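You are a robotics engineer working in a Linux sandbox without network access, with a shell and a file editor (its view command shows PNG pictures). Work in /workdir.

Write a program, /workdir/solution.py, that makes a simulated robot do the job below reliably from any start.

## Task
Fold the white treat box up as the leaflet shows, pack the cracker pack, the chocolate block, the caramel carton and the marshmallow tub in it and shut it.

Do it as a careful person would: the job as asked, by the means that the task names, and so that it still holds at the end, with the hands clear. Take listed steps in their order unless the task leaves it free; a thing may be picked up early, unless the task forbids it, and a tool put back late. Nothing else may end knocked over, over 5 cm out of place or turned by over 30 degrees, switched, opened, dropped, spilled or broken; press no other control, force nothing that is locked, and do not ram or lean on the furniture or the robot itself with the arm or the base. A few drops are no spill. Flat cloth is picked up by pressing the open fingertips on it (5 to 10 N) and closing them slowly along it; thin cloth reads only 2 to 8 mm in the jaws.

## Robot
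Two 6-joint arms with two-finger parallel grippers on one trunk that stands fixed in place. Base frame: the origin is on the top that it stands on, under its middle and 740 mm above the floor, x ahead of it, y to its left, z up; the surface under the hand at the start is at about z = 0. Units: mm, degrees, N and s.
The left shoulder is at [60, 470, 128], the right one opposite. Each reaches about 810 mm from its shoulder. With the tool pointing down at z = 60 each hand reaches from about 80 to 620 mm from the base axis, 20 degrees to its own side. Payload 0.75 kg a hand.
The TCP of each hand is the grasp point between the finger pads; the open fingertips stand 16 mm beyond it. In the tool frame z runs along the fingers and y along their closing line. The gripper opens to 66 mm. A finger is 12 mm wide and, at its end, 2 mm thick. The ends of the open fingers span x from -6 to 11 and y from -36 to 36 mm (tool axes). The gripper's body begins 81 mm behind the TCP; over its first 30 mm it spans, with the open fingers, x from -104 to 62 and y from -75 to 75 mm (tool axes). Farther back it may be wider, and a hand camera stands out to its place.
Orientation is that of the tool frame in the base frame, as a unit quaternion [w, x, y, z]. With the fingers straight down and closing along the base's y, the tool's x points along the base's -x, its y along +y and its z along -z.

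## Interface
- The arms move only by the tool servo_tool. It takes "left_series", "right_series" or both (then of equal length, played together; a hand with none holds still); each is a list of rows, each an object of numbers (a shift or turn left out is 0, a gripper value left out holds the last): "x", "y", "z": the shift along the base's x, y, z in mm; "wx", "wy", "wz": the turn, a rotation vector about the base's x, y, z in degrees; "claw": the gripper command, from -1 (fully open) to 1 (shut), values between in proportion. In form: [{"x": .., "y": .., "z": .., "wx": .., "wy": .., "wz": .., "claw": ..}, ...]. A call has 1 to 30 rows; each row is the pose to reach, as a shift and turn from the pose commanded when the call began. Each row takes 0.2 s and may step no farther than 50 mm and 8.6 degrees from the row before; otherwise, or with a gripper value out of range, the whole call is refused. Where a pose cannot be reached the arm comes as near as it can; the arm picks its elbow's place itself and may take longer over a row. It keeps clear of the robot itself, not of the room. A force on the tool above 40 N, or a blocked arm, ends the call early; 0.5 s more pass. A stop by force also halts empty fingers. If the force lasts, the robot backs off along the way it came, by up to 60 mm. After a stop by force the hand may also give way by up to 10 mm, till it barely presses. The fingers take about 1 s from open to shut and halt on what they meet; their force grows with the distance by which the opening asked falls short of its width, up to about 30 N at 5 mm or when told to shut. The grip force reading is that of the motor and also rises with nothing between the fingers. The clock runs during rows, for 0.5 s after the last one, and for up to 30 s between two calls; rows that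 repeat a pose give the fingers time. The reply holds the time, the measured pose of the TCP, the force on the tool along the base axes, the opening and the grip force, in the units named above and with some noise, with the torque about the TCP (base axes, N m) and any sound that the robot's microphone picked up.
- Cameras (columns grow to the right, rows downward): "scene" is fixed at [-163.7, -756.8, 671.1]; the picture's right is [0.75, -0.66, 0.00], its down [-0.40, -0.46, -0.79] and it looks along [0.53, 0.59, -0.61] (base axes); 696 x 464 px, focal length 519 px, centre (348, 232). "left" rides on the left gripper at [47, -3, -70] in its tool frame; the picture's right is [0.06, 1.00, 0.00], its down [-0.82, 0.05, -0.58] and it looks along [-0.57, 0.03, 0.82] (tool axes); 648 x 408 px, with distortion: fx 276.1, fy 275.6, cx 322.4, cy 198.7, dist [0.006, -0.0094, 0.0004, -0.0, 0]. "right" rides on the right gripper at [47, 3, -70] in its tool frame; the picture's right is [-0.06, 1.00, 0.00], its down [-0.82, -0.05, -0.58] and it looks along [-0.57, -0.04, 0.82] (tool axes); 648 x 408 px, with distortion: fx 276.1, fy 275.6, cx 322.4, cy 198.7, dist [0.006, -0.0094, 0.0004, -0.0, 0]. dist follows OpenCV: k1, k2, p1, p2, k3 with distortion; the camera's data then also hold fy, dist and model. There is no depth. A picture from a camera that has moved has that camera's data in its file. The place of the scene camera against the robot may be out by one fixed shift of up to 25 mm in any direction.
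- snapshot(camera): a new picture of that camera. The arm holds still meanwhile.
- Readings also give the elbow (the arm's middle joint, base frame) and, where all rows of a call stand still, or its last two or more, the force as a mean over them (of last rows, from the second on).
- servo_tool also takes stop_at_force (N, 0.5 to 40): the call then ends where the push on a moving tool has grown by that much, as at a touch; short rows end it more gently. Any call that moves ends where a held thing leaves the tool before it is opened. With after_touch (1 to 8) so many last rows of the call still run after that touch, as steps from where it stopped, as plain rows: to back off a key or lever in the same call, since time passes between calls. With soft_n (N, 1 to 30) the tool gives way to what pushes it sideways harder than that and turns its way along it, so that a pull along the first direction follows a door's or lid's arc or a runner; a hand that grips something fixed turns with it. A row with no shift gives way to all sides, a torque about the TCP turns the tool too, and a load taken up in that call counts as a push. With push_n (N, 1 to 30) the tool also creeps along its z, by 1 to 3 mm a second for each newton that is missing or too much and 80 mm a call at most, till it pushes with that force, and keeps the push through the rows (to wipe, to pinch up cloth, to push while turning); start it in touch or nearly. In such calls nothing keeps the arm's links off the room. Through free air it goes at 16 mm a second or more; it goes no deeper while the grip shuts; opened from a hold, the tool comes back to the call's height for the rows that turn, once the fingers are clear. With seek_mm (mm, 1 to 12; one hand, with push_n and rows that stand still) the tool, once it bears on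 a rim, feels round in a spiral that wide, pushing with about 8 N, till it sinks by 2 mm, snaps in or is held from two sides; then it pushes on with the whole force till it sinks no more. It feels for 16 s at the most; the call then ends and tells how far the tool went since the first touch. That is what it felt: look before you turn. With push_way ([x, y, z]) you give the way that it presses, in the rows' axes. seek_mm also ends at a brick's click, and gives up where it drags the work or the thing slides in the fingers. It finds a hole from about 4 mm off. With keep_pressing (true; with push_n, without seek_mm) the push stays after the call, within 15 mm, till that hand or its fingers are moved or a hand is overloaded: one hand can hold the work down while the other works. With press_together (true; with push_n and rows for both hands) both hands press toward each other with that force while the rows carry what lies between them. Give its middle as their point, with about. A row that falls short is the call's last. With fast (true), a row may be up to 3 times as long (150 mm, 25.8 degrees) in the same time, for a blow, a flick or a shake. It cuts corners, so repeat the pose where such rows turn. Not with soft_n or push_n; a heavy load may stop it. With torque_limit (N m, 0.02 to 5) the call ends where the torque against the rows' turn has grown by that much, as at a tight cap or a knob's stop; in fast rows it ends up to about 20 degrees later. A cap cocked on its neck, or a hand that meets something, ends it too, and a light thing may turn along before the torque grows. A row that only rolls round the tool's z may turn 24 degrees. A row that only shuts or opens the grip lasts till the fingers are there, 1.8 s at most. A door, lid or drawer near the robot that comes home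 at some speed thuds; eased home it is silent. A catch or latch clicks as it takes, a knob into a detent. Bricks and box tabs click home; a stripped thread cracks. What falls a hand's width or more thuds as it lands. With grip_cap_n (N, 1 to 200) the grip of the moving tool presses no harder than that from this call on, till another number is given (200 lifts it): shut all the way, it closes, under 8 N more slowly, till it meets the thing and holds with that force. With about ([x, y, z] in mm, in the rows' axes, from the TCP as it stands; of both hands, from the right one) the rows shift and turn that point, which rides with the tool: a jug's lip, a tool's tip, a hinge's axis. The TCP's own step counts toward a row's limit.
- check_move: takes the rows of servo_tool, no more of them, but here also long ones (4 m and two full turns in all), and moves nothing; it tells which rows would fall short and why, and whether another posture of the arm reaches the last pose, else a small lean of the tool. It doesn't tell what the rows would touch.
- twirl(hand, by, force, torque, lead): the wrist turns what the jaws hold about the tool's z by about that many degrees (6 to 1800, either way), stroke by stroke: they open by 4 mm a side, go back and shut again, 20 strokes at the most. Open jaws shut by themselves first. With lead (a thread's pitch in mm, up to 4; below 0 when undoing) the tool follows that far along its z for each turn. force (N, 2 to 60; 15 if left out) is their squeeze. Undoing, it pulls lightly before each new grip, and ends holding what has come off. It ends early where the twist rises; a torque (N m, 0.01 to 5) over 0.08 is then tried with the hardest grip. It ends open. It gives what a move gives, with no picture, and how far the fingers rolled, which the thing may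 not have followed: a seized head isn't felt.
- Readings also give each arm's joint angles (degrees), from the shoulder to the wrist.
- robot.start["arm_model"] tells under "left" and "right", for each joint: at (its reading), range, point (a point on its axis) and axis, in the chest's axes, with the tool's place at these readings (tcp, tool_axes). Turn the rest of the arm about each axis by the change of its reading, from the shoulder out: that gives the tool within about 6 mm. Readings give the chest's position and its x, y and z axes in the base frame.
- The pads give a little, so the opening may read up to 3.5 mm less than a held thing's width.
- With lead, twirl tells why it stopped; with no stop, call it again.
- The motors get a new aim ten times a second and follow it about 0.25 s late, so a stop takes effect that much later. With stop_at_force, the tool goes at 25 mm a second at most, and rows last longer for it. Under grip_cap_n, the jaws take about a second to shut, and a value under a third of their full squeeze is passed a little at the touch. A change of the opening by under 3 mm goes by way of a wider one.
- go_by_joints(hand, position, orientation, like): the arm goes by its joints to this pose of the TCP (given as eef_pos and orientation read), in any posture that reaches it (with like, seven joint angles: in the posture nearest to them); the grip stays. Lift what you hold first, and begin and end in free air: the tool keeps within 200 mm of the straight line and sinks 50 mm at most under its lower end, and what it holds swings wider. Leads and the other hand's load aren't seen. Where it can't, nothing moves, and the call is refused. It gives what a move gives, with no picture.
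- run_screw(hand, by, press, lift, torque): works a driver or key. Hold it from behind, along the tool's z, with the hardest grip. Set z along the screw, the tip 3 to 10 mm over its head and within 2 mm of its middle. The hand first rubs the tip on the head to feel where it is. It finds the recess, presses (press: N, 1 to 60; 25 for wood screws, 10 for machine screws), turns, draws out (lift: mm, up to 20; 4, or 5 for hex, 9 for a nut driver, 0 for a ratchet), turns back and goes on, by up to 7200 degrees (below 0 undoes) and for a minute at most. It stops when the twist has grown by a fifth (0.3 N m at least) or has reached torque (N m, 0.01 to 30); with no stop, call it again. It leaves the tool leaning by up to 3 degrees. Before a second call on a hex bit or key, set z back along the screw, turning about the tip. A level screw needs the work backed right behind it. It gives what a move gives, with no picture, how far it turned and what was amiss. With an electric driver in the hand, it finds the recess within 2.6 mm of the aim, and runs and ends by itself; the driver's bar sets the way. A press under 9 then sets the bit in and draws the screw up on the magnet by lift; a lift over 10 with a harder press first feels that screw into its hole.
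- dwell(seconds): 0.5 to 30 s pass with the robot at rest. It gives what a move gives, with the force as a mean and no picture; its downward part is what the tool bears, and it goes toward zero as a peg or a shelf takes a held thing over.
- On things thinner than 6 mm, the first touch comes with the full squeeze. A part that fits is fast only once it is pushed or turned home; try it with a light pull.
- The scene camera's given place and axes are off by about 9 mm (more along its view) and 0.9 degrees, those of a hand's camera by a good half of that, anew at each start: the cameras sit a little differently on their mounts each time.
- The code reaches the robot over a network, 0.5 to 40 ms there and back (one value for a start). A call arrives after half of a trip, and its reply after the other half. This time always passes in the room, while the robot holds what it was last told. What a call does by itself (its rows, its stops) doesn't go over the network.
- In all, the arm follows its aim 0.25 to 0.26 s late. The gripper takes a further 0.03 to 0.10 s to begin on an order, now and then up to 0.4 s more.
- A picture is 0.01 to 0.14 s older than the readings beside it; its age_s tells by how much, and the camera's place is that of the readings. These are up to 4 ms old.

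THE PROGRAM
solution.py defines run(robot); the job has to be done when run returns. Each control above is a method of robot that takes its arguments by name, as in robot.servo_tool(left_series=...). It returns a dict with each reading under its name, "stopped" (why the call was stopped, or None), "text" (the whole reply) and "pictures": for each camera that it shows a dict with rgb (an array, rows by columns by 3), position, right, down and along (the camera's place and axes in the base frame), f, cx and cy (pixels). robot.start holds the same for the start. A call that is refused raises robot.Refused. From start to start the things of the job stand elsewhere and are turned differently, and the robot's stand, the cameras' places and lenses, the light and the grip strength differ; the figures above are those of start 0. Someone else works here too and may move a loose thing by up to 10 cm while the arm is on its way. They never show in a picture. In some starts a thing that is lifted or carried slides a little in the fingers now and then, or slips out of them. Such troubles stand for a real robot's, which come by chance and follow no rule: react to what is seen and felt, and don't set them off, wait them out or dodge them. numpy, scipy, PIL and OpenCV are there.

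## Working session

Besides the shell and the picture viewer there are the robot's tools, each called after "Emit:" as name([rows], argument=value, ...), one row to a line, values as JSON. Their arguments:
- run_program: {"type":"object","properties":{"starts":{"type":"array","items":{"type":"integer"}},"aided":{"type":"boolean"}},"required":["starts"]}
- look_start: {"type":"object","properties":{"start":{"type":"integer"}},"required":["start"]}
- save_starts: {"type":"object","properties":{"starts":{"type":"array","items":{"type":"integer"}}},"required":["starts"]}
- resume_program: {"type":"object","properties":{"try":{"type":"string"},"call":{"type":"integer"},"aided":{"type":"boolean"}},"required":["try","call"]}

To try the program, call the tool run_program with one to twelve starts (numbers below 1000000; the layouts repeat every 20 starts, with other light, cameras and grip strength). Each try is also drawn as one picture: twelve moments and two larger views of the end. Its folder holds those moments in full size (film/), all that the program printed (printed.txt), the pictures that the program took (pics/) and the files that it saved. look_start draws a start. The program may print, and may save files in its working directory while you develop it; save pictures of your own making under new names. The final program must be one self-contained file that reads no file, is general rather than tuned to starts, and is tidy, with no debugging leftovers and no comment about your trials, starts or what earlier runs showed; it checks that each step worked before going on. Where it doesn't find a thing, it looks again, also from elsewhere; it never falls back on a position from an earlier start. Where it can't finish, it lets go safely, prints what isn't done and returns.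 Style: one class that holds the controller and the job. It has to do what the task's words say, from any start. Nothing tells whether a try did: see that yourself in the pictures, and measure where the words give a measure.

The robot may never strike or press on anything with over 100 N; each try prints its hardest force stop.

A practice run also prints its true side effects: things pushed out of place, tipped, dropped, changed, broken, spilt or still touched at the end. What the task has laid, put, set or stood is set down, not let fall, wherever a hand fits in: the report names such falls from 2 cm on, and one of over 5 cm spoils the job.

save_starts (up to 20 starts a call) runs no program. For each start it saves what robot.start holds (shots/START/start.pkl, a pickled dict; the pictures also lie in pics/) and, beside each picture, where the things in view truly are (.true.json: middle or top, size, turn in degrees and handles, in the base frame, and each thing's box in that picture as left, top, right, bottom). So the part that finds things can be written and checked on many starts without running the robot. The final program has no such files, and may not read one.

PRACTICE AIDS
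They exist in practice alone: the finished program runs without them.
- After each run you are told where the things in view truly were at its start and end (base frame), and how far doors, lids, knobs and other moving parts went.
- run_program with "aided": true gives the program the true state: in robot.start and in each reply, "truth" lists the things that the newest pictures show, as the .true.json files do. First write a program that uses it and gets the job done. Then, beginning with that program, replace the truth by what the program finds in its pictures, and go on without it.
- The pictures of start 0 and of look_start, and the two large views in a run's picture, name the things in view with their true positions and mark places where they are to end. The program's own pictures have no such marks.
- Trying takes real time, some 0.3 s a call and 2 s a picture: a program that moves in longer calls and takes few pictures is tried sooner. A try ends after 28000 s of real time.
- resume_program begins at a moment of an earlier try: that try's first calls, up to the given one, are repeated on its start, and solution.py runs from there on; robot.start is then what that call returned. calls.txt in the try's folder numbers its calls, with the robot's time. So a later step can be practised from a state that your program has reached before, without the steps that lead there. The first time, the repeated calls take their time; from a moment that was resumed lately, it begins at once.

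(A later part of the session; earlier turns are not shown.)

View /workdir/tmp/a.png

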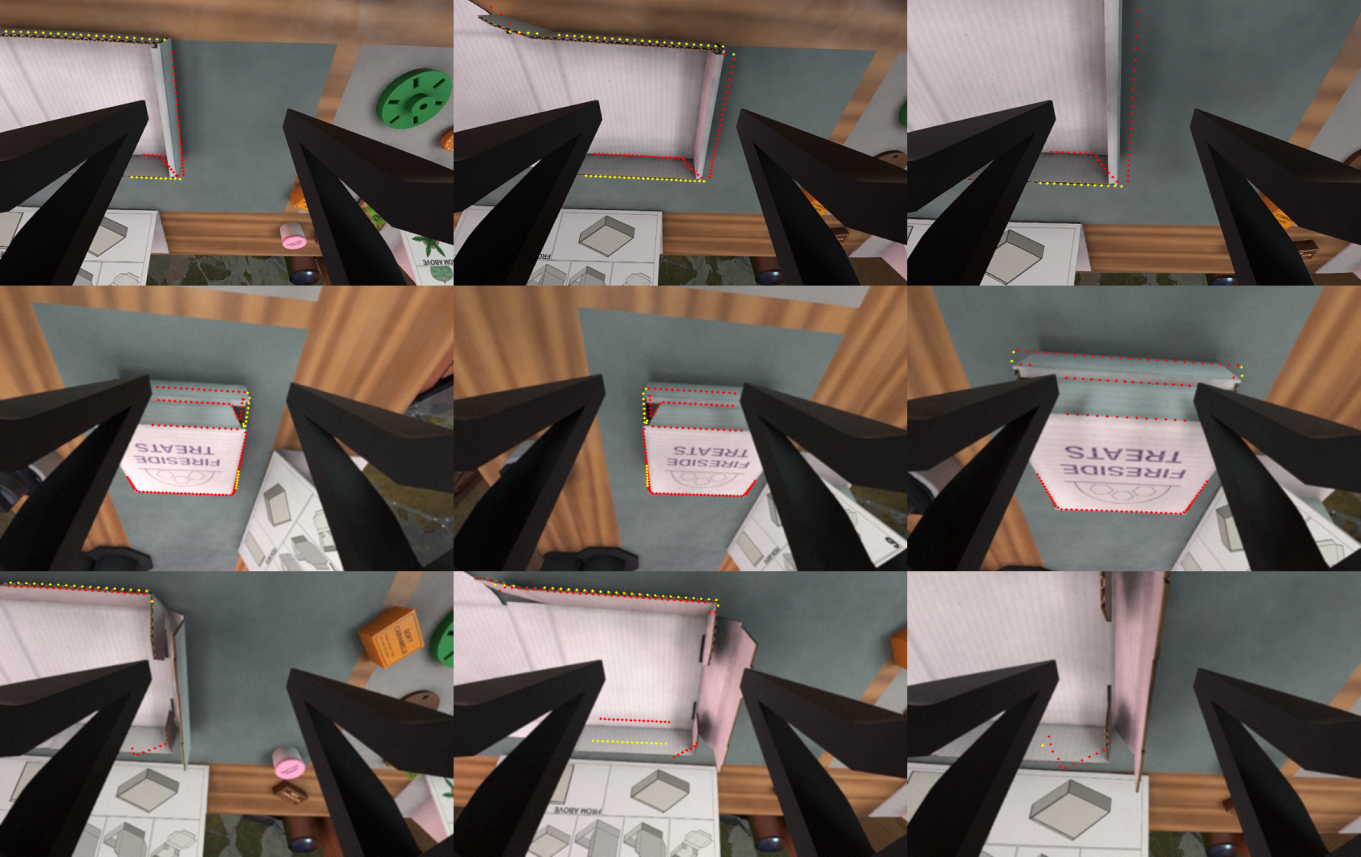

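```bash
cd /workdir/src && python - <<'E'
from ed import *
f='e_track.py'
between(f,"    def fit_box(self",None,'''    def fit_folds(self, views, box, panels):
        """Tries all angles of these panels on a pose; gives the best state, closely fitted."""
        folds = [dict(zip(panels, values))
                 for values in product(*(FOLDS[name.split()[-1]] for name in panels))]
        for fold in folds if "wall top" in panels else ():
            fold["inner wall"] = fold["wall top"]
        angles = max(({**self.angles, **fold} for fold in folds),
                     key=lambda state: self.agreement(views, box, state))
        free = [name for name in PANELS if angles[name] or name in folds[0] or name.endswith(" ear")]
        if len(panels) > 1:
            box = self.vote(views, box, angles, (), 16)
        return self.refine(views, box, angles, free)

    def fit_box(self, views, panels, doubt):
        """Takes the box's pose and these panels' angles from the views, if the model fits them."""
        loose = set(panels)
        for name, (parent, *_) in PANELS.items():
            loose |= {name} if parent in loose else set()
        poses = [self.box + 50 * vec(*shift, 0) for shift in product(range(-doubt, doubt + 1), repeat=2)]
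        for reach in 32, 12:
            poses = [self.vote(views, pose, self.angles, loose, reach) for pose in poses]
        box = max(poses, key=lambda pose: self.agreement(views, pose, self.angles, loose))
        poses = [self.refine(views, box, self.angles, but=loose)[0]] + [self.box] * (len(panels) > 1)
        box, angles, self.share = max((self.fit_folds(views, pose, panels) for pose in poses),
                                      key=lambda fit: self.agreement(views, *fit[:2]))
        if self.share > .45:
            self.box = box
            measured = panels + ("inner wall",) * ("wall top" in panels)
            self.angles.update({name: angles[name] for name in measured})
        return self.share > .45
''')
between(f,"    def vote(self","        votes = cv2",'''    def vote(self, views, box, angles, loose, reach):
        """The pose within reach of a guess that suits most edges, but for those of loose panels."""
        sights = [self.card_edges(view, box, angles, loose) for view in views]
        seen = self.profiles(sights, (box, angles), np.arange(-50, 51) * reach / 20)
''')
sub(f,"(box + step, self.angles)","(box + step, angles)")
sub('ev.py',"if c['tbox'] is not None]","if c['tbox'] is not None and (len(sys.argv)<3 or eval(sys.argv[2]))]")
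E
time python ev.py 0 "len(c['panels'])>1 and c['tang']['far side']>78 and c['tang']['near side']>78" | cut -c1-150
```

```text
058203 593 [ 1.4 -0.7  0. ] 0.89 FW 88/90 WT 77/80
058203 1209 [2.9 2.3 0.4] 0.59 BW 17/28 LID 11/-1
058203 1217 [-0.5 -0.8 -0. ] 0.33 LID -1/62 FL 59/59
058203 1234 [4.4 6.3 0.1] 0.75 BW 84/88 LID 99/94
059302 1127 [-0.3  8.9 -0.2] 0.66 BW 24/31 LID 6/-1
065303 712 [-0.   0.2  0. ] 0.41 FW 58/58 WT 27/27
065309 677 [-0.9 -5.3  0.2] 0.69 FW 84/90 WT 56/78
065312 1275 [0.3 1.6 0.3] 0.70 BW 10/21 LID 11/-3
065312 1310 [ 0.2 11.5  0.1] 0.69 BW 70/86 LID 98/82
065312 1344 [ 0.6 10.9  0.3] 0.69 BW 70/86 LID 98/82
065312 1378 [ 0.6 11.7  0.1] 0.69 BW 69/86 LID 99/82
065312 1394 [ 0.6 11.6  0.2] 0.68 BW 69/86 LID 99/82
065315 689 [-0.2 -1.2  0.1] 0.85 FW 88/90 WT 109/78
065316 1285 [ 0.8  9.8 -0.1] 0.71 BW 72/86 LID 96/82
065316 1317 [ 3.7 12.6 -0.1] 0.89 BW 69/88 LID 113/94
065317 694 [-0.2  9.9 -0.1] 0.81 FW 101/90 WT 92/70
065317 1312 [  4.  -22.9   0.1] 0.74 BW 112/87 LID 57/82
('front wall', 'wall top') 50 mean [-0.2  0.1  0.  11.1 -0.5 -1.7] sd [ 1.   1.8  0.2  2.6 12.8] share 0.41 0.80
('back wall', 'lid') 21 mean [ 1.5  3.   0.1 13.8 -5.7  1.4] sd [ 1.5  7.7  0.2 10.   1.4] share 0.59 0.76
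('lid', 'flap') 1 mean [  -0.5   -0.8   -0.     8.5 -125.3    0.1] sd [0. 0. 0. 0. 0.] share 0.33 0.33
real	7m23.979s
user	14m8.352s
sys	0m1.926s
```

```bash
cd /workdir/src && python - <<'E'
from ed import *
f='e_track.py'
sub(f,"""            fold["inner wall"] = fold["wall top"]
""","""            fold["inner wall"] = fold["wall top"]
        folds = [fold for fold in folds if fold.get("lid", 0) < 55 or 84 <= fold["back wall"] < 90]
""")
sub('f_fold.py',"if wall > 80 and bend > 150:","if wall > 80 and bend > 100:")
E
cat > t4.py <<'E'
from cases import *
for a in sys.argv[1:]:
    p,n=a.split(':'); c=[c for c in cases(p) if c['n']==int(n)][0]; J,V=setup(c); ff=J.fit_folds
    def g(v,b,P):
        r=ff(v,b,P); print(a,wrap(b-c['tbox']),'>',wrap(r[0]-c['tbox']),[round(r[1][n]) for n in P],'%.2f %.0f'%(r[2],J.agreement(v,*r[:2]))); return r
    J.fit_folds=g; J.fit_box(V,c['panels'],0); print('  truth %.0f'%J.agreement(V,c['tbox'],dict(c['tang'],floor=0)))
E
python t4.py 065_start317:694 065_start309:677 059_start302:1127 & python t4.py 065_start312:1310 065_start316:1317 065_start317:1312 >/tmp/o; wait; cat /tmp/o
```

```text
065_start317:694 [-3.6 14.6 -0.5] > [-0.5  2.2 -0.1] [92, 70] 0.84 99
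065_start317:694 [0.2 1.3 0.1] > [-0.2  9.9 -0.1] [101, 92] 0.81 103
  truth 92
065_start309:677 [ -1.1 -10.9   0. ] > [-0.9 -5.3  0.2] [84, 56] 0.69 38
065_start309:677 [-0.1 -0.5  0.2] > [-0.7  0.   0.3] [90, 91] 0.68 34
  truth 69
059_start302:1127 [ 0.1 -0.9 -0.1] > [-0.3  8.9 -0.2] [24, 6] 0.66 101
059_start302:1127 [-0.4 -1.5 -0.2] > [-0.3 10.  -0.2] [24, 5] 0.66 93
  truth 109
065_start312:1310 [-0.2 20.   0.1] > [ 0.3 11.4  0.1] [70, 98] 0.72 74
065_start312:1310 [ 1.2 -0.2  0.3] > [ 0.2 11.4  0.2] [70, 98] 0.69 72
  truth 94
065_start316:1317 [ 7.  -0.5 -0. ] > [ 3.8  0.9 -0.1] [89, 96] 0.90 126
065_start316:1317 [0. 0. 0.] > [ 3.7 12.6 -0.1] [69, 113] 0.89 152
  truth 88
065_start317:1312 [ 4.3 38.5 -3.6] > [-2.7 42.3 -0.3] [92, 54] 0.36 -15
065_start317:1312 [-0.1 -1.1 -0.1] > [ 3.2  3.  -0. ] [87, 85] 0.61 62
  truth 99
```

```bash
cd /workdir/src && python - <<'E'
from ed import *
f='e_track.py'
sub(f,'if fold.get("lid", 0) < 55 or 84 <= fold["back wall"] < 90]','if fold.get("lid", 0) < 50 or fold["back wall"] > 80]')
sub(f,"""        free = [name for name in PANELS if angles[name] or name in folds[0] or name.endswith(" ear")]
""","""        free = [name for name in PANELS if (angles[name] or name in folds[0] or name.endswith(" ear"))
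                and not (name.endswith("wall") and angles[name] > 80)]
""")
sub('a_head.py','"wall": range(0, 95, 4)','"wall": (*range(0, 75, 4), 89)')
sub('a_head.py','"lid": range(0, 100, 6)','"lid": range(-2, 98, 4)')
E
time python ev.py 0 "len(c['panels'])>1 and c['tang']['far side']>78 and c['tang']['near side']>78 and c['panels'][0]!='lid'" | cut -c1-150
```

```text
058203 593 [ 1.5 -0.1  0. ] 0.89 FW 89/90 WT 77/80
058203 1234 [4.9 1.1 0. ] 0.74 BW 89/88 LID 92/94
065303 712 [-0.   0.2  0. ] 0.41 FW 58/58 WT 27/27
065312 1378 [-5.3 11.   0.6] 0.24 BW 90/86 LID 62/82
065315 689 [-0.2 -0.1  0.1] 0.88 FW 89/90 WT 91/78
065317 1312 [5.  1.4 0.1] 0.55 BW 89/87 LID 79/82
('front wall', 'wall top') 50 mean [-0.3  0.1  0.  10.9 -0.6 -1. ] sd [1.  0.7 0.2 1.8 5.5] share 0.41 0.80
('back wall', 'lid') 21 mean [ 1.3  0.5  0.1 12.  -0.  -0.7] sd [2.5 2.5 0.2 2.7 3.8] share 0.24 0.71
real	6m47.513s
user	12m59.808s
sys	0m2.116s
```

```bash
cd /workdir/src && ./mk.sh x2.py && python dry.py 1 | cut -c1-300
```

```text
1 raising far side:z=5; raising near side:z=12; turning far front ear in:leaf=6;
1

dry done
```

Emit:
run_program(starts=[303,304,307,308,310,319], aided=true)

```text
start 303: the program ran to its end; ended at 1715 s after 893 calls; force stops 8, the hardest at 44 N; side effects: table palm leaflet was pushed out of place; picture: runs/066_start303/film.png
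truly, at the start (base frame, mm): white treat box middle [247.0, -321.0, 2.0], turned 168.0 degrees; cracker pack middle [125.0, -3.0, 15.0], turned 34.0 degrees; white treat box inside top [246.0, -323.0, 3.0], turned 168.0 degrees; chocolate block middle [401.0, 74.0, 10.0], turned -84.0 degrees; caramel carton middle [72.0, 103.0, 15.0], turned 107.0 degrees; marshmallow tub middle [228.0, 22.0, 18.0], turned -22.0 degrees; white treat box inner wall middle [282.0, -150.0, 2.0], turned to 0.0 degrees (shut 90.0, open 0.0); white treat box wall top middle [276.0, -176.0, 2.0], turned to -0.0 degrees (shut 90.0, open 0.0); white treat box front wall middle [271.0, -203.0, 2.0], turned to -0.0 degrees (shut 90.0, open 0.0); white treat box right front ear middle [158.0, -178.0, 2.0], turned to -0.0 degrees (shut 90.0, open 0.0); box leaflet middle [530.0, -341.0, 133.0], turned -93.0 degrees; white treat box left front ear middle [384.0, -225.0, 2.0], turned to -0.0 degrees (shut 90.0, open 0.0); white treat box left side middle [360.0, -345.0, 2.0], turned to 0.0 degrees (shut 90.0, open 0.0); white treat box left back ear middle [336.0, -462.0, 2.0], turned to 0.0 degrees (shut 90.0, open 0.0); coconut collar middle [300.0, 290.0, 15.0], turned -90.0 degrees; white treat box back wall middle [222.0, -440.0, 2.0], turned to -0.0 degrees (shut 90.0, open 0.0)
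truly, at the end (base frame, mm): white treat box middle [259.0, -129.0, 2.0], turned 177.0 degrees; cracker pack middle [507.0, 172.0, 15.0], turned 123.0 degrees; white treat box inside top [259.0, -130.0, 3.0], turned 177.0 degrees; chocolate block middle [591.0, 339.0, 10.0], turned -84.0 degrees; caramel carton middle [520.0, 278.0, 15.0], turned 108.0 degrees; marshmallow tub middle [50.0, 274.0, 18.0], turned -21.0 degrees; white treat box inner wall middle [266.0, -19.0, 71.0], turned to 37.5 degrees (shut 90.0, open 0.0); white treat box wall top middle [266.0, -9.0, 47.0], turned to 18.4 degrees (shut 90.0, open 0.0); white treat box right front ear middle [193.0, -33.0, 34.0], turned to 92.6 degrees (shut 90.0, open 0.0); white treat box front wall middle [266.0, -21.0, 23.0], turned to 61.4 degrees (shut 90.0, open 0.0); white treat box left front ear middle [338.0, -41.0, 35.0], turned to 91.6 degrees (shut 90.0, open 0.0); white treat box right side middle [160.0, -123.0, 24.0], turned to 71.1 degrees (shut 90.0, open 0.0); white treat box lid middle [246.0, -365.0, 2.0], turned to -0.0 degrees (shut 90.0, open 0.0); white treat box left back ear middle [357.0, -254.0, 22.0], turned to -10.0 degrees (shut 90.0, open 0.0); white treat box back wall middle [253.0, -249.0, 2.0], turned to -0.0 degrees (shut 90.0, open 0.0); white treat box right back ear middle [147.0, -242.0, 22.0], turned to -14.1 degrees (shut 90.0, open 0.0)
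truly, parts that move: white treat box inner wall turns from 90 (shut) to 0 (open) degrees: 0 at the start, 0 to 75.9 on the way, 37.5 at the end; white treat box wall top turns from 90 (shut) to 0 (open) degrees: -0 at the start, -0.2 to 32.4 on the way, 18.4 at the end; white treat box front wall turns from 90 (shut) to 0 (open) degrees: -0 at the start, -0.2 to 107.6 on the way, 61.4 at the end; white treat box right front ear turns from 90 (shut) to 0 (open) degrees: -0 at the start, -41.1 to 172 on the way, 92.6 at the end; white treat box left front ear turns from 90 (shut) to 0 (open) degrees: -0 at the start, -31.8 to 172 on the way, 91.6 at the end; white treat box left side turns from 90 (shut) to 0 (open) degrees: 0 at the start, 0 to 150.2 on the way, 67.9 at the end; white treat box left back ear turns from 90 (shut) to 0 (open) degrees: 0 at the start, -32.1 to 0.3 on the way, -10 at the end; white treat box back wall turns from 90 (shut) to 0 (open) degrees: -0 at the start, -0.2 to 0.3 on the way, -0 at the end

start 304: the program ran to its end; ended at 1671 s after 882 calls; force stops 9, the hardest at 43 N; side effects: none; picture: runs/066_start304/film.png
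truly, at the start (base frame, mm): white treat box middle [192.0, -269.0, 2.0], turned 177.0 degrees; cracker pack middle [263.0, 56.0, 15.0], turned -35.0 degrees; white treat box inside top [192.0, -271.0, 3.0], turned 177.0 degrees; chocolate block middle [392.0, -145.0, 10.0], turned -94.0 degrees; caramel carton middle [376.0, 75.0, 15.0], turned -71.0 degrees; marshmallow tub middle [463.0, 136.0, 18.0], turned 96.0 degrees; white treat box left back ear middle [301.0, -395.0, 2.0], turned to 0.0 degrees (shut 90.0, open 0.0); white treat box left front ear middle [314.0, -153.0, 2.0], turned to -0.0 degrees (shut 90.0, open 0.0); white treat box left lid wing middle [285.0, -514.0, 2.0], turned to 0.0 degrees (shut 90.0, open 0.0); white treat box inner wall middle [201.0, -95.0, 2.0], turned to 0.0 degrees (shut 90.0, open 0.0); white treat box wall top middle [200.0, -121.0, 2.0], turned to -0.0 degrees (shut 90.0, open 0.0); box leaflet middle [595.0, -262.0, 133.0], turned -92.0 degrees; white treat box left side middle [307.0, -275.0, 2.0], turned to 0.0 degrees (shut 90.0, open 0.0); white treat box front wall middle [198.0, -149.0, 2.0], turned to -0.0 degrees (shut 90.0, open 0.0); white treat box back wall middle [186.0, -390.0, 2.0], turned to -0.0 degrees (shut 90.0, open 0.0); coconut collar middle [350.0, 290.0, 15.0], turned -90.0 degrees
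truly, at the end (base frame, mm): white treat box middle [254.0, -83.0, 2.0], turned 178.0 degrees; cracker pack middle [102.0, 217.0, 15.0], turned -35.0 degrees; white treat box inside top [254.0, -85.0, 3.0], turned 178.0 degrees; chocolate block middle [115.0, 302.0, 10.0], turned -93.0 degrees; caramel carton middle [18.0, 265.0, 15.0], turned -71.0 degrees; marshmallow tub middle [572.0, 252.0, 18.0], turned 97.0 degrees; white treat box inner wall middle [257.0, -2.0, 72.0], turned to 17.5 degrees (shut 90.0, open 0.0); white treat box wall top middle [258.0, 16.0, 53.0], turned to 32.0 degrees (shut 90.0, open 0.0); white treat box front wall middle [258.0, 15.0, 26.0], turned to 85.1 degrees (shut 90.0, open 0.0); white treat box left front ear middle [370.0, 7.0, 33.0], turned to 86.8 degrees (shut 90.0, open 0.0); white treat box right front ear middle [146.0, 15.0, 33.0], turned to 86.9 degrees (shut 90.0, open 0.0); white treat box back wall middle [250.0, -204.0, 2.0], turned to -0.0 degrees (shut 90.0, open 0.0); white treat box left side middle [370.0, -88.0, 4.0], turned to 6.6 degrees (shut 90.0, open 0.0); white treat box right side middle [139.0, -79.0, 4.0], turned to 6.6 degrees (shut 90.0, open 0.0); white treat box left back ear middle [365.0, -208.0, 4.0], turned to -0.5 degrees (shut 90.0, open 0.0); white treat box right back ear middle [135.0, -199.0, 4.0], turned to -0.5 degrees (shut 90.0, open 0.0)
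truly, parts that move: white treat box left back ear turns from 90 (shut) to 0 (open) degrees: 0 at the start, -30.2 to 0.1 on the way, -0.5 at the end; white treat box left front ear turns from 90 (shut) to 0 (open) degrees: -0 at the start, -30 to 172 on the way, 86.8 at the end; white treat box left lid wing turns from 90 (shut) to 0 (open) degrees: 0 at the start, 0 to 0.2 on the way, 0.2 at the end; white treat box inner wall turns from 90 (shut) to 0 (open) degrees: 0 at the start, -0.1 to 39.7 on the way, 17.5 at the end; white treat box wall top turns from 90 (shut) to 0 (open) degrees: -0 at the start, -0.1 to 63.4 on the way, 32 at the end; white treat box left side turns from 90 (shut) to 0 (open) degrees: 0 at the start, 0 to 149.7 on the way, 6.6 at the end; white treat box front wall turns from 90 (shut) to 0 (open) degrees: -0 at the start, -0.2 to 139.7 on the way, 85.1 at the end; white treat box back wall turns from 90 (shut) to 0 (open) degrees: -0 at the start, -0.1 to 0.3 on the way, -0 at the end

start 307: the program ran to its end; ended at 2515 s after 1408 calls; force stops 0; side effects: none; picture: runs/066_start307/film.png
truly, at the start (base frame, mm): white treat box middle [239.0, -193.0, 2.0], turned 167.0 degrees; cracker pack middle [493.0, 166.0, 15.0], turned 114.0 degrees; white treat box inside top [239.0, -195.0, 3.0], turned 167.0 degrees; chocolate block middle [345.0, 208.0, 10.0], turned -172.0 degrees; caramel carton middle [394.0, 36.0, 15.0], turned -178.0 degrees; marshmallow tub middle [220.0, 194.0, 18.0], turned -21.0 degrees; white treat box left front ear middle [379.0, -100.0, 2.0], turned to -0.0 degrees (shut 90.0, open 0.0); white treat box front wall middle [266.0, -76.0, 2.0], turned to -0.0 degrees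 (shut 90.0, open 0.0); white treat box wall top middle [272.0, -49.0, 2.0], turned to -0.0 degrees (shut 90.0, open 0.0); white treat box left side middle [352.0, -219.0, 2.0], turned to 0.0 degrees (shut 90.0, open 0.0); white treat box inner wall middle [278.0, -23.0, 2.0], turned to 0.0 degrees (shut 90.0, open 0.0); box leaflet middle [584.0, -186.0, 133.0], turned -88.0 degrees; white treat box right front ear middle [154.0, -48.0, 2.0], turned to -0.0 degrees (shut 90.0, open 0.0); white treat box right side middle [126.0, -167.0, 2.0], turned to 0.0 degrees (shut 90.0, open 0.0); white treat box left back ear middle [324.0, -337.0, 2.0], turned to 0.0 degrees (shut 90.0, open 0.0); white treat box back wall middle [212.0, -311.0, 2.0], turned to -0.0 degrees (shut 90.0, open 0.0)
truly, at the end (base frame, mm): white treat box inside top [304.0, 82.0, 3.0], turned -179.0 degrees; palm crown middle [230.0, 390.0, 13.0], turned -90.0 degrees; white treat box wall top middle [303.0, 177.0, 50.0], turned to 88.0 degrees (shut 90.0, open 0.0); coconut collar middle [350.0, 390.0, 15.0], turned -90.0 degrees; white treat box front wall middle [302.0, 181.0, 26.0], turned to 89.4 degrees (shut 90.0, open 0.0); white treat box inner wall middle [303.0, 174.0, 26.0], turned to 91.2 degrees (shut 90.0, open 0.0); white treat box lid flap middle [303.0, 169.0, 23.0], turned to 85.3 degrees (shut 90.0, open 0.0); medium trunk ring middle [290.0, 495.0, 8.0], turned -90.0 degrees; small trunk ring middle [210.0, 495.0, 8.0], turned -90.0 degrees; large trunk ring middle [375.0, 495.0, 8.0], turned -90.0 degrees; top shoot middle [460.0, 427.0, 29.0], turned -90.0 degrees; white treat box lid middle [305.0, 77.0, 46.0], turned to 94.4 degrees (shut 90.0, open 0.0); small coconut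 middle [460.0, 479.0, 21.0], turned -90.0 degrees; white treat box right side middle [213.0, 82.0, 26.0], turned to 89.6 degrees (shut 90.0, open 0.0); white treat box right lid wing middle [217.0, 78.0, 27.0], turned to 89.2 degrees (shut 90.0, open 0.0); medium trunk ring middle [290.0, 580.0, 8.0], turned -90.0 degrees
truly, parts that move: white treat box left front ear turns from 90 (shut) to 0 (open) degrees: -0 at the start, -36.8 to 167.5 on the way, 89.6 at the end; white treat box front wall turns from 90 (shut) to 0 (open) degrees: -0 at the start, -0.2 to 92.1 on the way, 89.4 at the end; white treat box wall top turns from 90 (shut) to 0 (open) degrees: -0 at the start, -0.1 to 98.2 on the way, 88 at the end; white treat box left side turns from 90 (shut) to 0 (open) degrees: 0 at the start, 0 to 151.1 on the way, 89.6 at the end; white treat box inner wall turns from 90 (shut) to 0 (open) degrees: 0 at the start, -0.3 to 109.1 on the way, 91.2 at the end; white treat box right front ear turns from 90 (shut) to 0 (open) degrees: -0 at the start, -39.8 to 172 on the way, 89.6 at the end; white treat box right side turns from 90 (shut) to 0 (open) degrees: 0 at the start, 0 to 150.2 on the way, 89.6 at the end; white treat box left back ear turns from 90 (shut) to 0 (open) degrees: 0 at the start, -37 to 172 on the way, 90.5 at the end

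start 308: the program ran to its end; ended at 1584 s after 834 calls; force stops 7, the hardest at 46 N; side effects: none; picture: runs/066_start308/film.png
truly, at the start (base frame, mm): white treat box middle [236.0, -295.0, 2.0], turned 151.0 degrees; cracker pack middle [85.0, -80.0, 15.0], turned -73.0 degrees; white treat box inside top [235.0, -296.0, 3.0], turned 151.0 degrees; chocolate block middle [109.0, 115.0, 10.0], turned -125.0 degrees; caramel carton middle [377.0, 129.0, 15.0], turned -163.0 degrees; marshmallow tub middle [244.0, 28.0, 18.0], turned -115.0 degrees; white treat box inner wall middle [321.0, -142.0, 2.0], turned to 0.0 degrees (shut 90.0, open 0.0); white treat box right front ear middle [195.0, -132.0, 2.0], turned to -0.0 degrees (shut 90.0, open 0.0); white treat box wall top middle [308.0, -165.0, 2.0], turned to -0.0 degrees (shut 90.0, open 0.0); white treat box front wall middle [295.0, -189.0, 2.0], turned to -0.0 degrees (shut 90.0, open 0.0); white treat box left side middle [337.0, -351.0, 2.0], turned to 0.0 degrees (shut 90.0, open 0.0); box leaflet middle [546.0, -262.0, 133.0], turned -90.0 degrees; white treat box left front ear middle [397.0, -244.0, 2.0], turned to -0.0 degrees (shut 90.0, open 0.0); white treat box left back ear middle [279.0, -456.0, 2.0], turned to 0.0 degrees (shut 90.0, open 0.0); white treat box back wall middle [178.0, -400.0, 2.0], turned to -0.0 degrees (shut 90.0, open 0.0); coconut collar middle [300.0, 290.0, 15.0], turned -90.0 degrees
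truly, at the end (base frame, mm): white treat box middle [255.0, -78.0, 2.0], turned 179.0 degrees; cracker pack middle [517.0, 175.0, 15.0], turned -103.0 degrees; white treat box inside top [255.0, -80.0, 3.0], turned 179.0 degrees; chocolate block middle [602.0, 333.0, 10.0], turned -125.0 degrees; caramel carton middle [519.0, 271.0, 15.0], turned -163.0 degrees; marshmallow tub middle [49.0, 275.0, 18.0], turned -115.0 degrees; white treat box inner wall middle [257.0, 18.0, 71.0], turned to 24.4 degrees (shut 90.0, open 0.0); white treat box wall top middle [257.0, 34.0, 50.0], turned to 35.6 degrees (shut 90.0, open 0.0); white treat box front wall middle [257.0, 27.0, 24.0], turned to 70.0 degrees (shut 90.0, open 0.0); white treat box back wall middle [252.0, -199.0, 2.0], turned to -0.1 degrees (shut 90.0, open 0.0); white treat box lid middle [250.0, -315.0, 2.0], turned to 0.1 degrees (shut 90.0, open 0.0); white treat box right side middle [142.0, -76.0, 14.0], turned to 30.0 degrees (shut 90.0, open 0.0); white treat box left side middle [367.0, -81.0, 14.0], turned to 30.1 degrees (shut 90.0, open 0.0); white treat box right back ear middle [140.0, -196.0, 13.0], turned to -2.5 degrees (shut 90.0, open 0.0); white treat box left back ear middle [365.0, -201.0, 13.0], turned to -2.5 degrees (shut 90.0, open 0.0); white treat box right front ear middle [149.0, 45.0, 21.0], turned to 16.7 degrees (shut 90.0, open 0.0)
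truly, parts that move: white treat box inner wall turns from 90 (shut) to 0 (open) degrees: 0 at the start, 0 to 51.4 on the way, 24.4 at the end; white treat box right front ear turns from 90 (shut) to 0 (open) degrees: -0 at the start, -30.6 to 172 on the way, 16.7 at the end; white treat box wall top turns from 90 (shut) to 0 (open) degrees: -0 at the start, -0.1 to 69.5 on the way, 35.6 at the end; white treat box front wall turns from 90 (shut) to 0 (open) degrees: -0 at the start, -0.2 to 140.6 on the way, 70 at the end; white treat box left side turns from 90 (shut) to 0 (open) degrees: 0 at the start, 0 to 150.6 on the way, 30.1 at the end; white treat box left front ear turns from 90 (shut) to 0 (open) degrees: -0 at the start, -34.1 to 172 on the way, 26 at the end; white treat box left back ear turns from 90 (shut) to 0 (open) degrees: 0 at the start, -34.3 to 0.2 on the way, -2.5 at the end; white treat box back wall turns from 90 (shut) to 0 (open) degrees: -0 at the start, -0.1 to 0.3 on the way, -0.1 at the end

start 310: the program ran to its end; ended at 2389 s after 1329 calls; force stops 4, the hardest at 48 N; side effects: none; picture: runs/066_start310/film.png
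truly, at the start (base frame, mm): white treat box middle [231.0, -58.0, 2.0], turned 179.0 degrees; cracker pack middle [262.0, 212.0, 15.0], turned -36.0 degrees; white treat box inside top [231.0, -59.0, 3.0], turned 179.0 degrees; chocolate block middle [365.0, 211.0, 10.0], turned -32.0 degrees; caramel carton middle [356.0, 350.0, 15.0], turned -102.0 degrees; marshmallow tub middle [55.0, 145.0, 18.0], turned 95.0 degrees; coconut collar middle [350.0, 440.0, 15.0], turned -90.0 degrees; medium trunk ring middle [290.0, 545.0, 8.0], turned -90.0 degrees; large trunk ring middle [375.0, 545.0, 8.0], turned -90.0 degrees; top shoot middle [460.0, 477.0, 29.0], turned -90.0 degrees; palm crown middle [230.0, 440.0, 13.0], turned -90.0 degrees; white treat box lid flap middle [228.0, -405.0, 2.0], turned to 0.0 degrees (shut 90.0, open 0.0); small coconut middle [460.0, 529.0, 21.0], turned -90.0 degrees; white treat box left lid wing middle [335.0, -298.0, 2.0], turned to 0.0 degrees (shut 90.0, open 0.0); small trunk ring middle [210.0, 545.0, 8.0], turned -90.0 degrees; small coconut middle [460.0, 581.0, 21.0], turned -90.0 degrees
truly, at the end (base frame, mm): white treat box inside top [299.0, 84.0, 3.0], turned -179.0 degrees; white treat box wall top middle [297.0, 179.0, 50.0], turned to 88.8 degrees (shut 90.0, open 0.0); palm crown middle [230.0, 440.0, 13.0], turned -90.0 degrees; white treat box front wall middle [297.0, 183.0, 26.0], turned to 89.4 degrees (shut 90.0, open 0.0); white treat box inner wall middle [297.0, 176.0, 26.0], turned to 90.3 degrees (shut 90.0, open 0.0); white treat box lid flap middle [297.0, 171.0, 24.0], turned to 85.3 degrees (shut 90.0, open 0.0); coconut collar middle [350.0, 440.0, 15.0], turned -90.0 degrees; medium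 trunk ring middle [290.0, 545.0, 8.0], turned -90.0 degrees; white treat box lid middle [299.0, 79.0, 47.0], turned to 94.4 degrees (shut 90.0, open 0.0); small trunk ring middle [210.0, 545.0, 8.0], turned -90.0 degrees; white treat box right side middle [207.0, 84.0, 26.0], turned to 89.5 degrees (shut 90.0, open 0.0); white treat box right lid wing middle [212.0, 80.0, 28.0], turned to 89.6 degrees (shut 90.0, open 0.0); top shoot middle [460.0, 477.0, 29.0], turned -90.0 degrees; large trunk ring middle [375.0, 545.0, 8.0], turned -90.0 degrees; white treat box left lid wing middle [385.0, 83.0, 28.0], turned to 94.2 degrees (shut 90.0, open 0.0); white treat box left side middle [391.0, 88.0, 26.0], turned to 89.5 degrees (shut 90.0, open 0.0)
truly, parts that move: white treat box lid flap turns from 90 (shut) to 0 (open) degrees: 0 at the start, 0 to 120.6 on the way, 85.3 at the end; white treat box left lid wing turns from 90 (shut) to 0 (open) degrees: 0 at the start, 0 to 172 on the way, 94.2 at the end; white treat box lid turns from 90 (shut) to 0 (open) degrees: 0 at the start, -5.6 to 94.4 on the way, 94.4 at the end; white treat box inner wall turns from 90 (shut) to 0 (open) degrees: 0 at the start, -0.2 to 108.7 on the way, 90.3 at the end; white treat box wall top turns from 90 (shut) to 0 (open) degrees: -0 at the start, -0.1 to 98 on the way, 88.8 at the end; white treat box right lid wing turns from 90 (shut) to 0 (open) degrees: 0 at the start, 0 to 172 on the way, 89.6 at the end; white treat box back wall turns from 90 (shut) to 0 (open) degrees: -0 at the start, -0.5 to 90.5 on the way, 87.5 at the end; white treat box left back ear turns from 90 (shut) to 0 (open) degrees: 0 at the start, -37.1 to 172 on the way, 90.6 at the end

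start 319: the program ran to its end; ended at 1606 s after 843 calls; force stops 4, the hardest at 40 N; side effects: none; picture: runs/066_start319/film.png
truly, at the start (base frame, mm): white treat box middle [228.0, -153.0, 2.0], turned 150.0 degrees; cracker pack middle [142.0, 115.0, 15.0], turned -90.0 degrees; white treat box inside top [227.0, -155.0, 3.0], turned 150.0 degrees; chocolate block middle [312.0, 176.0, 10.0], turned 168.0 degrees; caramel carton middle [506.0, 138.0, 15.0], turned 88.0 degrees; marshmallow tub middle [371.0, 49.0, 18.0], turned 84.0 degrees; white treat box front wall middle [288.0, -49.0, 2.0], turned to -0.0 degrees (shut 90.0, open 0.0); white treat box wall top middle [302.0, -25.0, 2.0], turned to -0.0 degrees (shut 90.0, open 0.0); white treat box inner wall middle [315.0, -2.0, 2.0], turned to 0.0 degrees (shut 90.0, open 0.0); white treat box left side middle [328.0, -211.0, 2.0], turned to 0.0 degrees (shut 90.0, open 0.0); white treat box left front ear middle [389.0, -105.0, 2.0], turned to -0.0 degrees (shut 90.0, open 0.0); white treat box right side middle [127.0, -95.0, 2.0], turned to 0.0 degrees (shut 90.0, open 0.0); white treat box right front ear middle [189.0, 11.0, 2.0], turned to -0.0 degrees (shut 90.0, open 0.0); white treat box back wall middle [167.0, -258.0, 2.0], turned to -0.0 degrees (shut 90.0, open 0.0); white treat box left back ear middle [267.0, -315.0, 2.0], turned to 0.0 degrees (shut 90.0, open 0.0); white treat box right back ear middle [67.0, -199.0, 2.0], turned to 0.0 degrees (shut 90.0, open 0.0)
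truly, at the end (base frame, mm): white treat box middle [250.0, -72.0, 2.0], turned 180.0 degrees; cracker pack middle [99.0, 217.0, 15.0], turned -91.0 degrees; white treat box inside top [250.0, -74.0, 3.0], turned 180.0 degrees; chocolate block middle [231.0, 256.0, 10.0], turned 168.0 degrees; caramel carton middle [506.0, 138.0, 15.0], turned 88.0 degrees; marshmallow tub middle [424.0, 230.0, 18.0], turned -5.0 degrees; white treat box inner wall middle [250.0, 39.0, 68.0], turned to 40.9 degrees (shut 90.0, open 0.0); white treat box wall top middle [250.0, 51.0, 45.0], turned to 25.6 degrees (shut 90.0, open 0.0); white treat box front wall middle [250.0, 38.0, 22.0], turned to 56.3 degrees (shut 90.0, open 0.0); white treat box left front ear middle [316.0, 23.0, 30.0], turned to 85.1 degrees (shut 90.0, open 0.0); white treat box right front ear middle [184.0, 24.0, 30.0], turned to 85.0 degrees (shut 90.0, open 0.0); white treat box left side middle [345.0, -73.0, 25.0], turned to 81.7 degrees (shut 90.0, open 0.0); white treat box back wall middle [249.0, -193.0, 2.0], turned to 0.0 degrees (shut 90.0, open 0.0); white treat box right side middle [155.0, -72.0, 25.0], turned to 81.7 degrees (shut 90.0, open 0.0); white treat box left back ear middle [353.0, -191.0, 24.0], turned to -19.0 degrees (shut 90.0, open 0.0); white treat box right back ear middle [144.0, -190.0, 24.0], turned to -22.0 degrees (shut 90.0, open 0.0)
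truly, parts that move: white treat box front wall turns from 90 (shut) to 0 (open) degrees: -0 at the start, -0.2 to 99.6 on the way, 56.3 at the end; white treat box wall top turns from 90 (shut) to 0 (open) degrees: -0 at the start, -0.2 to 48 on the way, 25.6 at the end; white treat box inner wall turns from 90 (shut) to 0 (open) degrees: 0 at the start, -0.3 to 81.6 on the way, 40.9 at the end; white treat box left side turns from 90 (shut) to 0 (open) degrees: 0 at the start, 0 to 153.8 on the way, 81.7 at the end; white treat box left front ear turns from 90 (shut) to 0 (open) degrees: -0 at the start, -46.1 to 172 on the way, 85.1 at the end; white treat box right side turns from 90 (shut) to 0 (open) degrees: 0 at the start, 0 to 154 on the way, 81.7 at the end; white treat box right front ear turns from 90 (shut) to 0 (open) degrees: -0 at the start, -49.8 to 172 on the way, 85 at the end; white treat box back wall turns from 90 (shut) to 0 (open) degrees: -0 at the start, -0.1 to 0.3 on the way, 0 at the end
```

```bash
cd /workdir; python src/sum.py 066
```

```text
303 244 #rfs | slide | !276 force | !290 force | |LS25 slide | |LS40 slide | |LS72 |LS81 |LS85 ; 555 #tffei | LFE~-2/-14 slide | |LS82 LFE92 ; 601 #tnfei | slide | RFE~-3/-21 |RS82 RFE91 ; 683 #rfwoe | !707 force |LFE92 RFE91 FW56 WT19 FW~0/56 IW~8/38 share0.38 !733 force |LFE92 RFE91 FW58 WT~47/18 IW~57/38 share0.53 slide |RS73 FW55 ERR[0 9 0] WT~83/18 IW~91/37 share0.49 !779 force |LS ; 893 FAILED
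304 147 #scba r l ; 607 #rfwoe | !631 force |LFE91 RFE95 FW53 WT31 WT~93/31 IW~91/18 share0.46 !657 force |LFE91 RFE95 FW59 WT33 WT~72/33 IW~84/16 share0.46 !683 force |LS68 RS68 LFE91 RFE95 FW62 WT~85/33 IW~84/17 share0 ; 882 FAILED
307 134 #scba l !142 the chocolate block is not in the hand ; 209 #rfs | slide | |LS5 | |LS34 |LS70 slide | |LS80 |LS84 |LS86 ; 364 #rns | slide | | |RS4 |RS19 |RS35 |RS68 slide | |RS79 |RS84 RS~72/84 ; 515 #tffei | LFE~-4/-14 slide | |LS83 LFE91 ; 561 #tnfei | RFE~-3/-17 |RS81 RFE92 ; 735 #cfw | slide | | | | | slide | | |LW12 slide | |LW27 |LW34 slide | |LW75 share0.51 |LW94 ; 966 #cnw | RW~-6/1 slide | | | RW~-4/0 | RW~-5/0 |RW4 share0.55 |RW9 |RW33 RW~37/33 |RW67 slide | |RW94 ; 1408 DONE t=2515
308 586 #rfwoe | !610 force |LFE92 RFE91 FW53 WT27 IW24 WT~91/27 IW~91/24 slide | WT~96/27 IW~91/24 !654 force |LFE92 RFE91 FW54 WT31 IW22 WT~90/31 IW~84/22 !680 force |LFE92 RFE91 FW59 IW~62/24 share0.48 ; 834 FAILED
310 188 #rfs | |LS6 |LS23 |LS29 |LS69 |LS78 |LS83 |LS86 ; 307 #rns | slide | | | | | |RS12 |RS30 |RS68 |RS78 |RS82 | ; 525 #tnfei | RFE~-3/-12 slide | RFE~-3/-12 |RFE93 ; 606 #rfwoe | !630 force |LFE91 RFE93 FW53 WT28 !655 force |LS77 RS80 LFE91 RFE93 FW55 WT34 IW19 WT~93/34 IW~91/19 !681 force |LFE91 RFE93 FW59 WT35 IW19 WT~93/35 IW~91/19 share0.53 !705 force |LFE91 R ; 1329 DONE t=2389
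319 350 #rns | slide | |RS12 |RS26 !412 force | |RS69 slide | |RS77 |RS83 |RS87 ; 504 #tffei | LFE~-3/-20 slide | |LS82 LFE92 ; 550 #tnfei | RFE~-3/-25 slide | RFE~-3/-25 |RS83 RFE93 ; 595 #ciw | |IW5 !619 force | |IW21 ; 643 #rfwoe | !667 force |LFE92 RFE93 FW53 WT18 IW40 WT~83/18 IW~91/40 share0.48 !693 force |LFE92 RFE93 FW56 WT26 IW38 slide |FW52 WT~90/25 IW~84/39 share0.45 !730 the inner wall does not pass over th ; 843 FAILED
```

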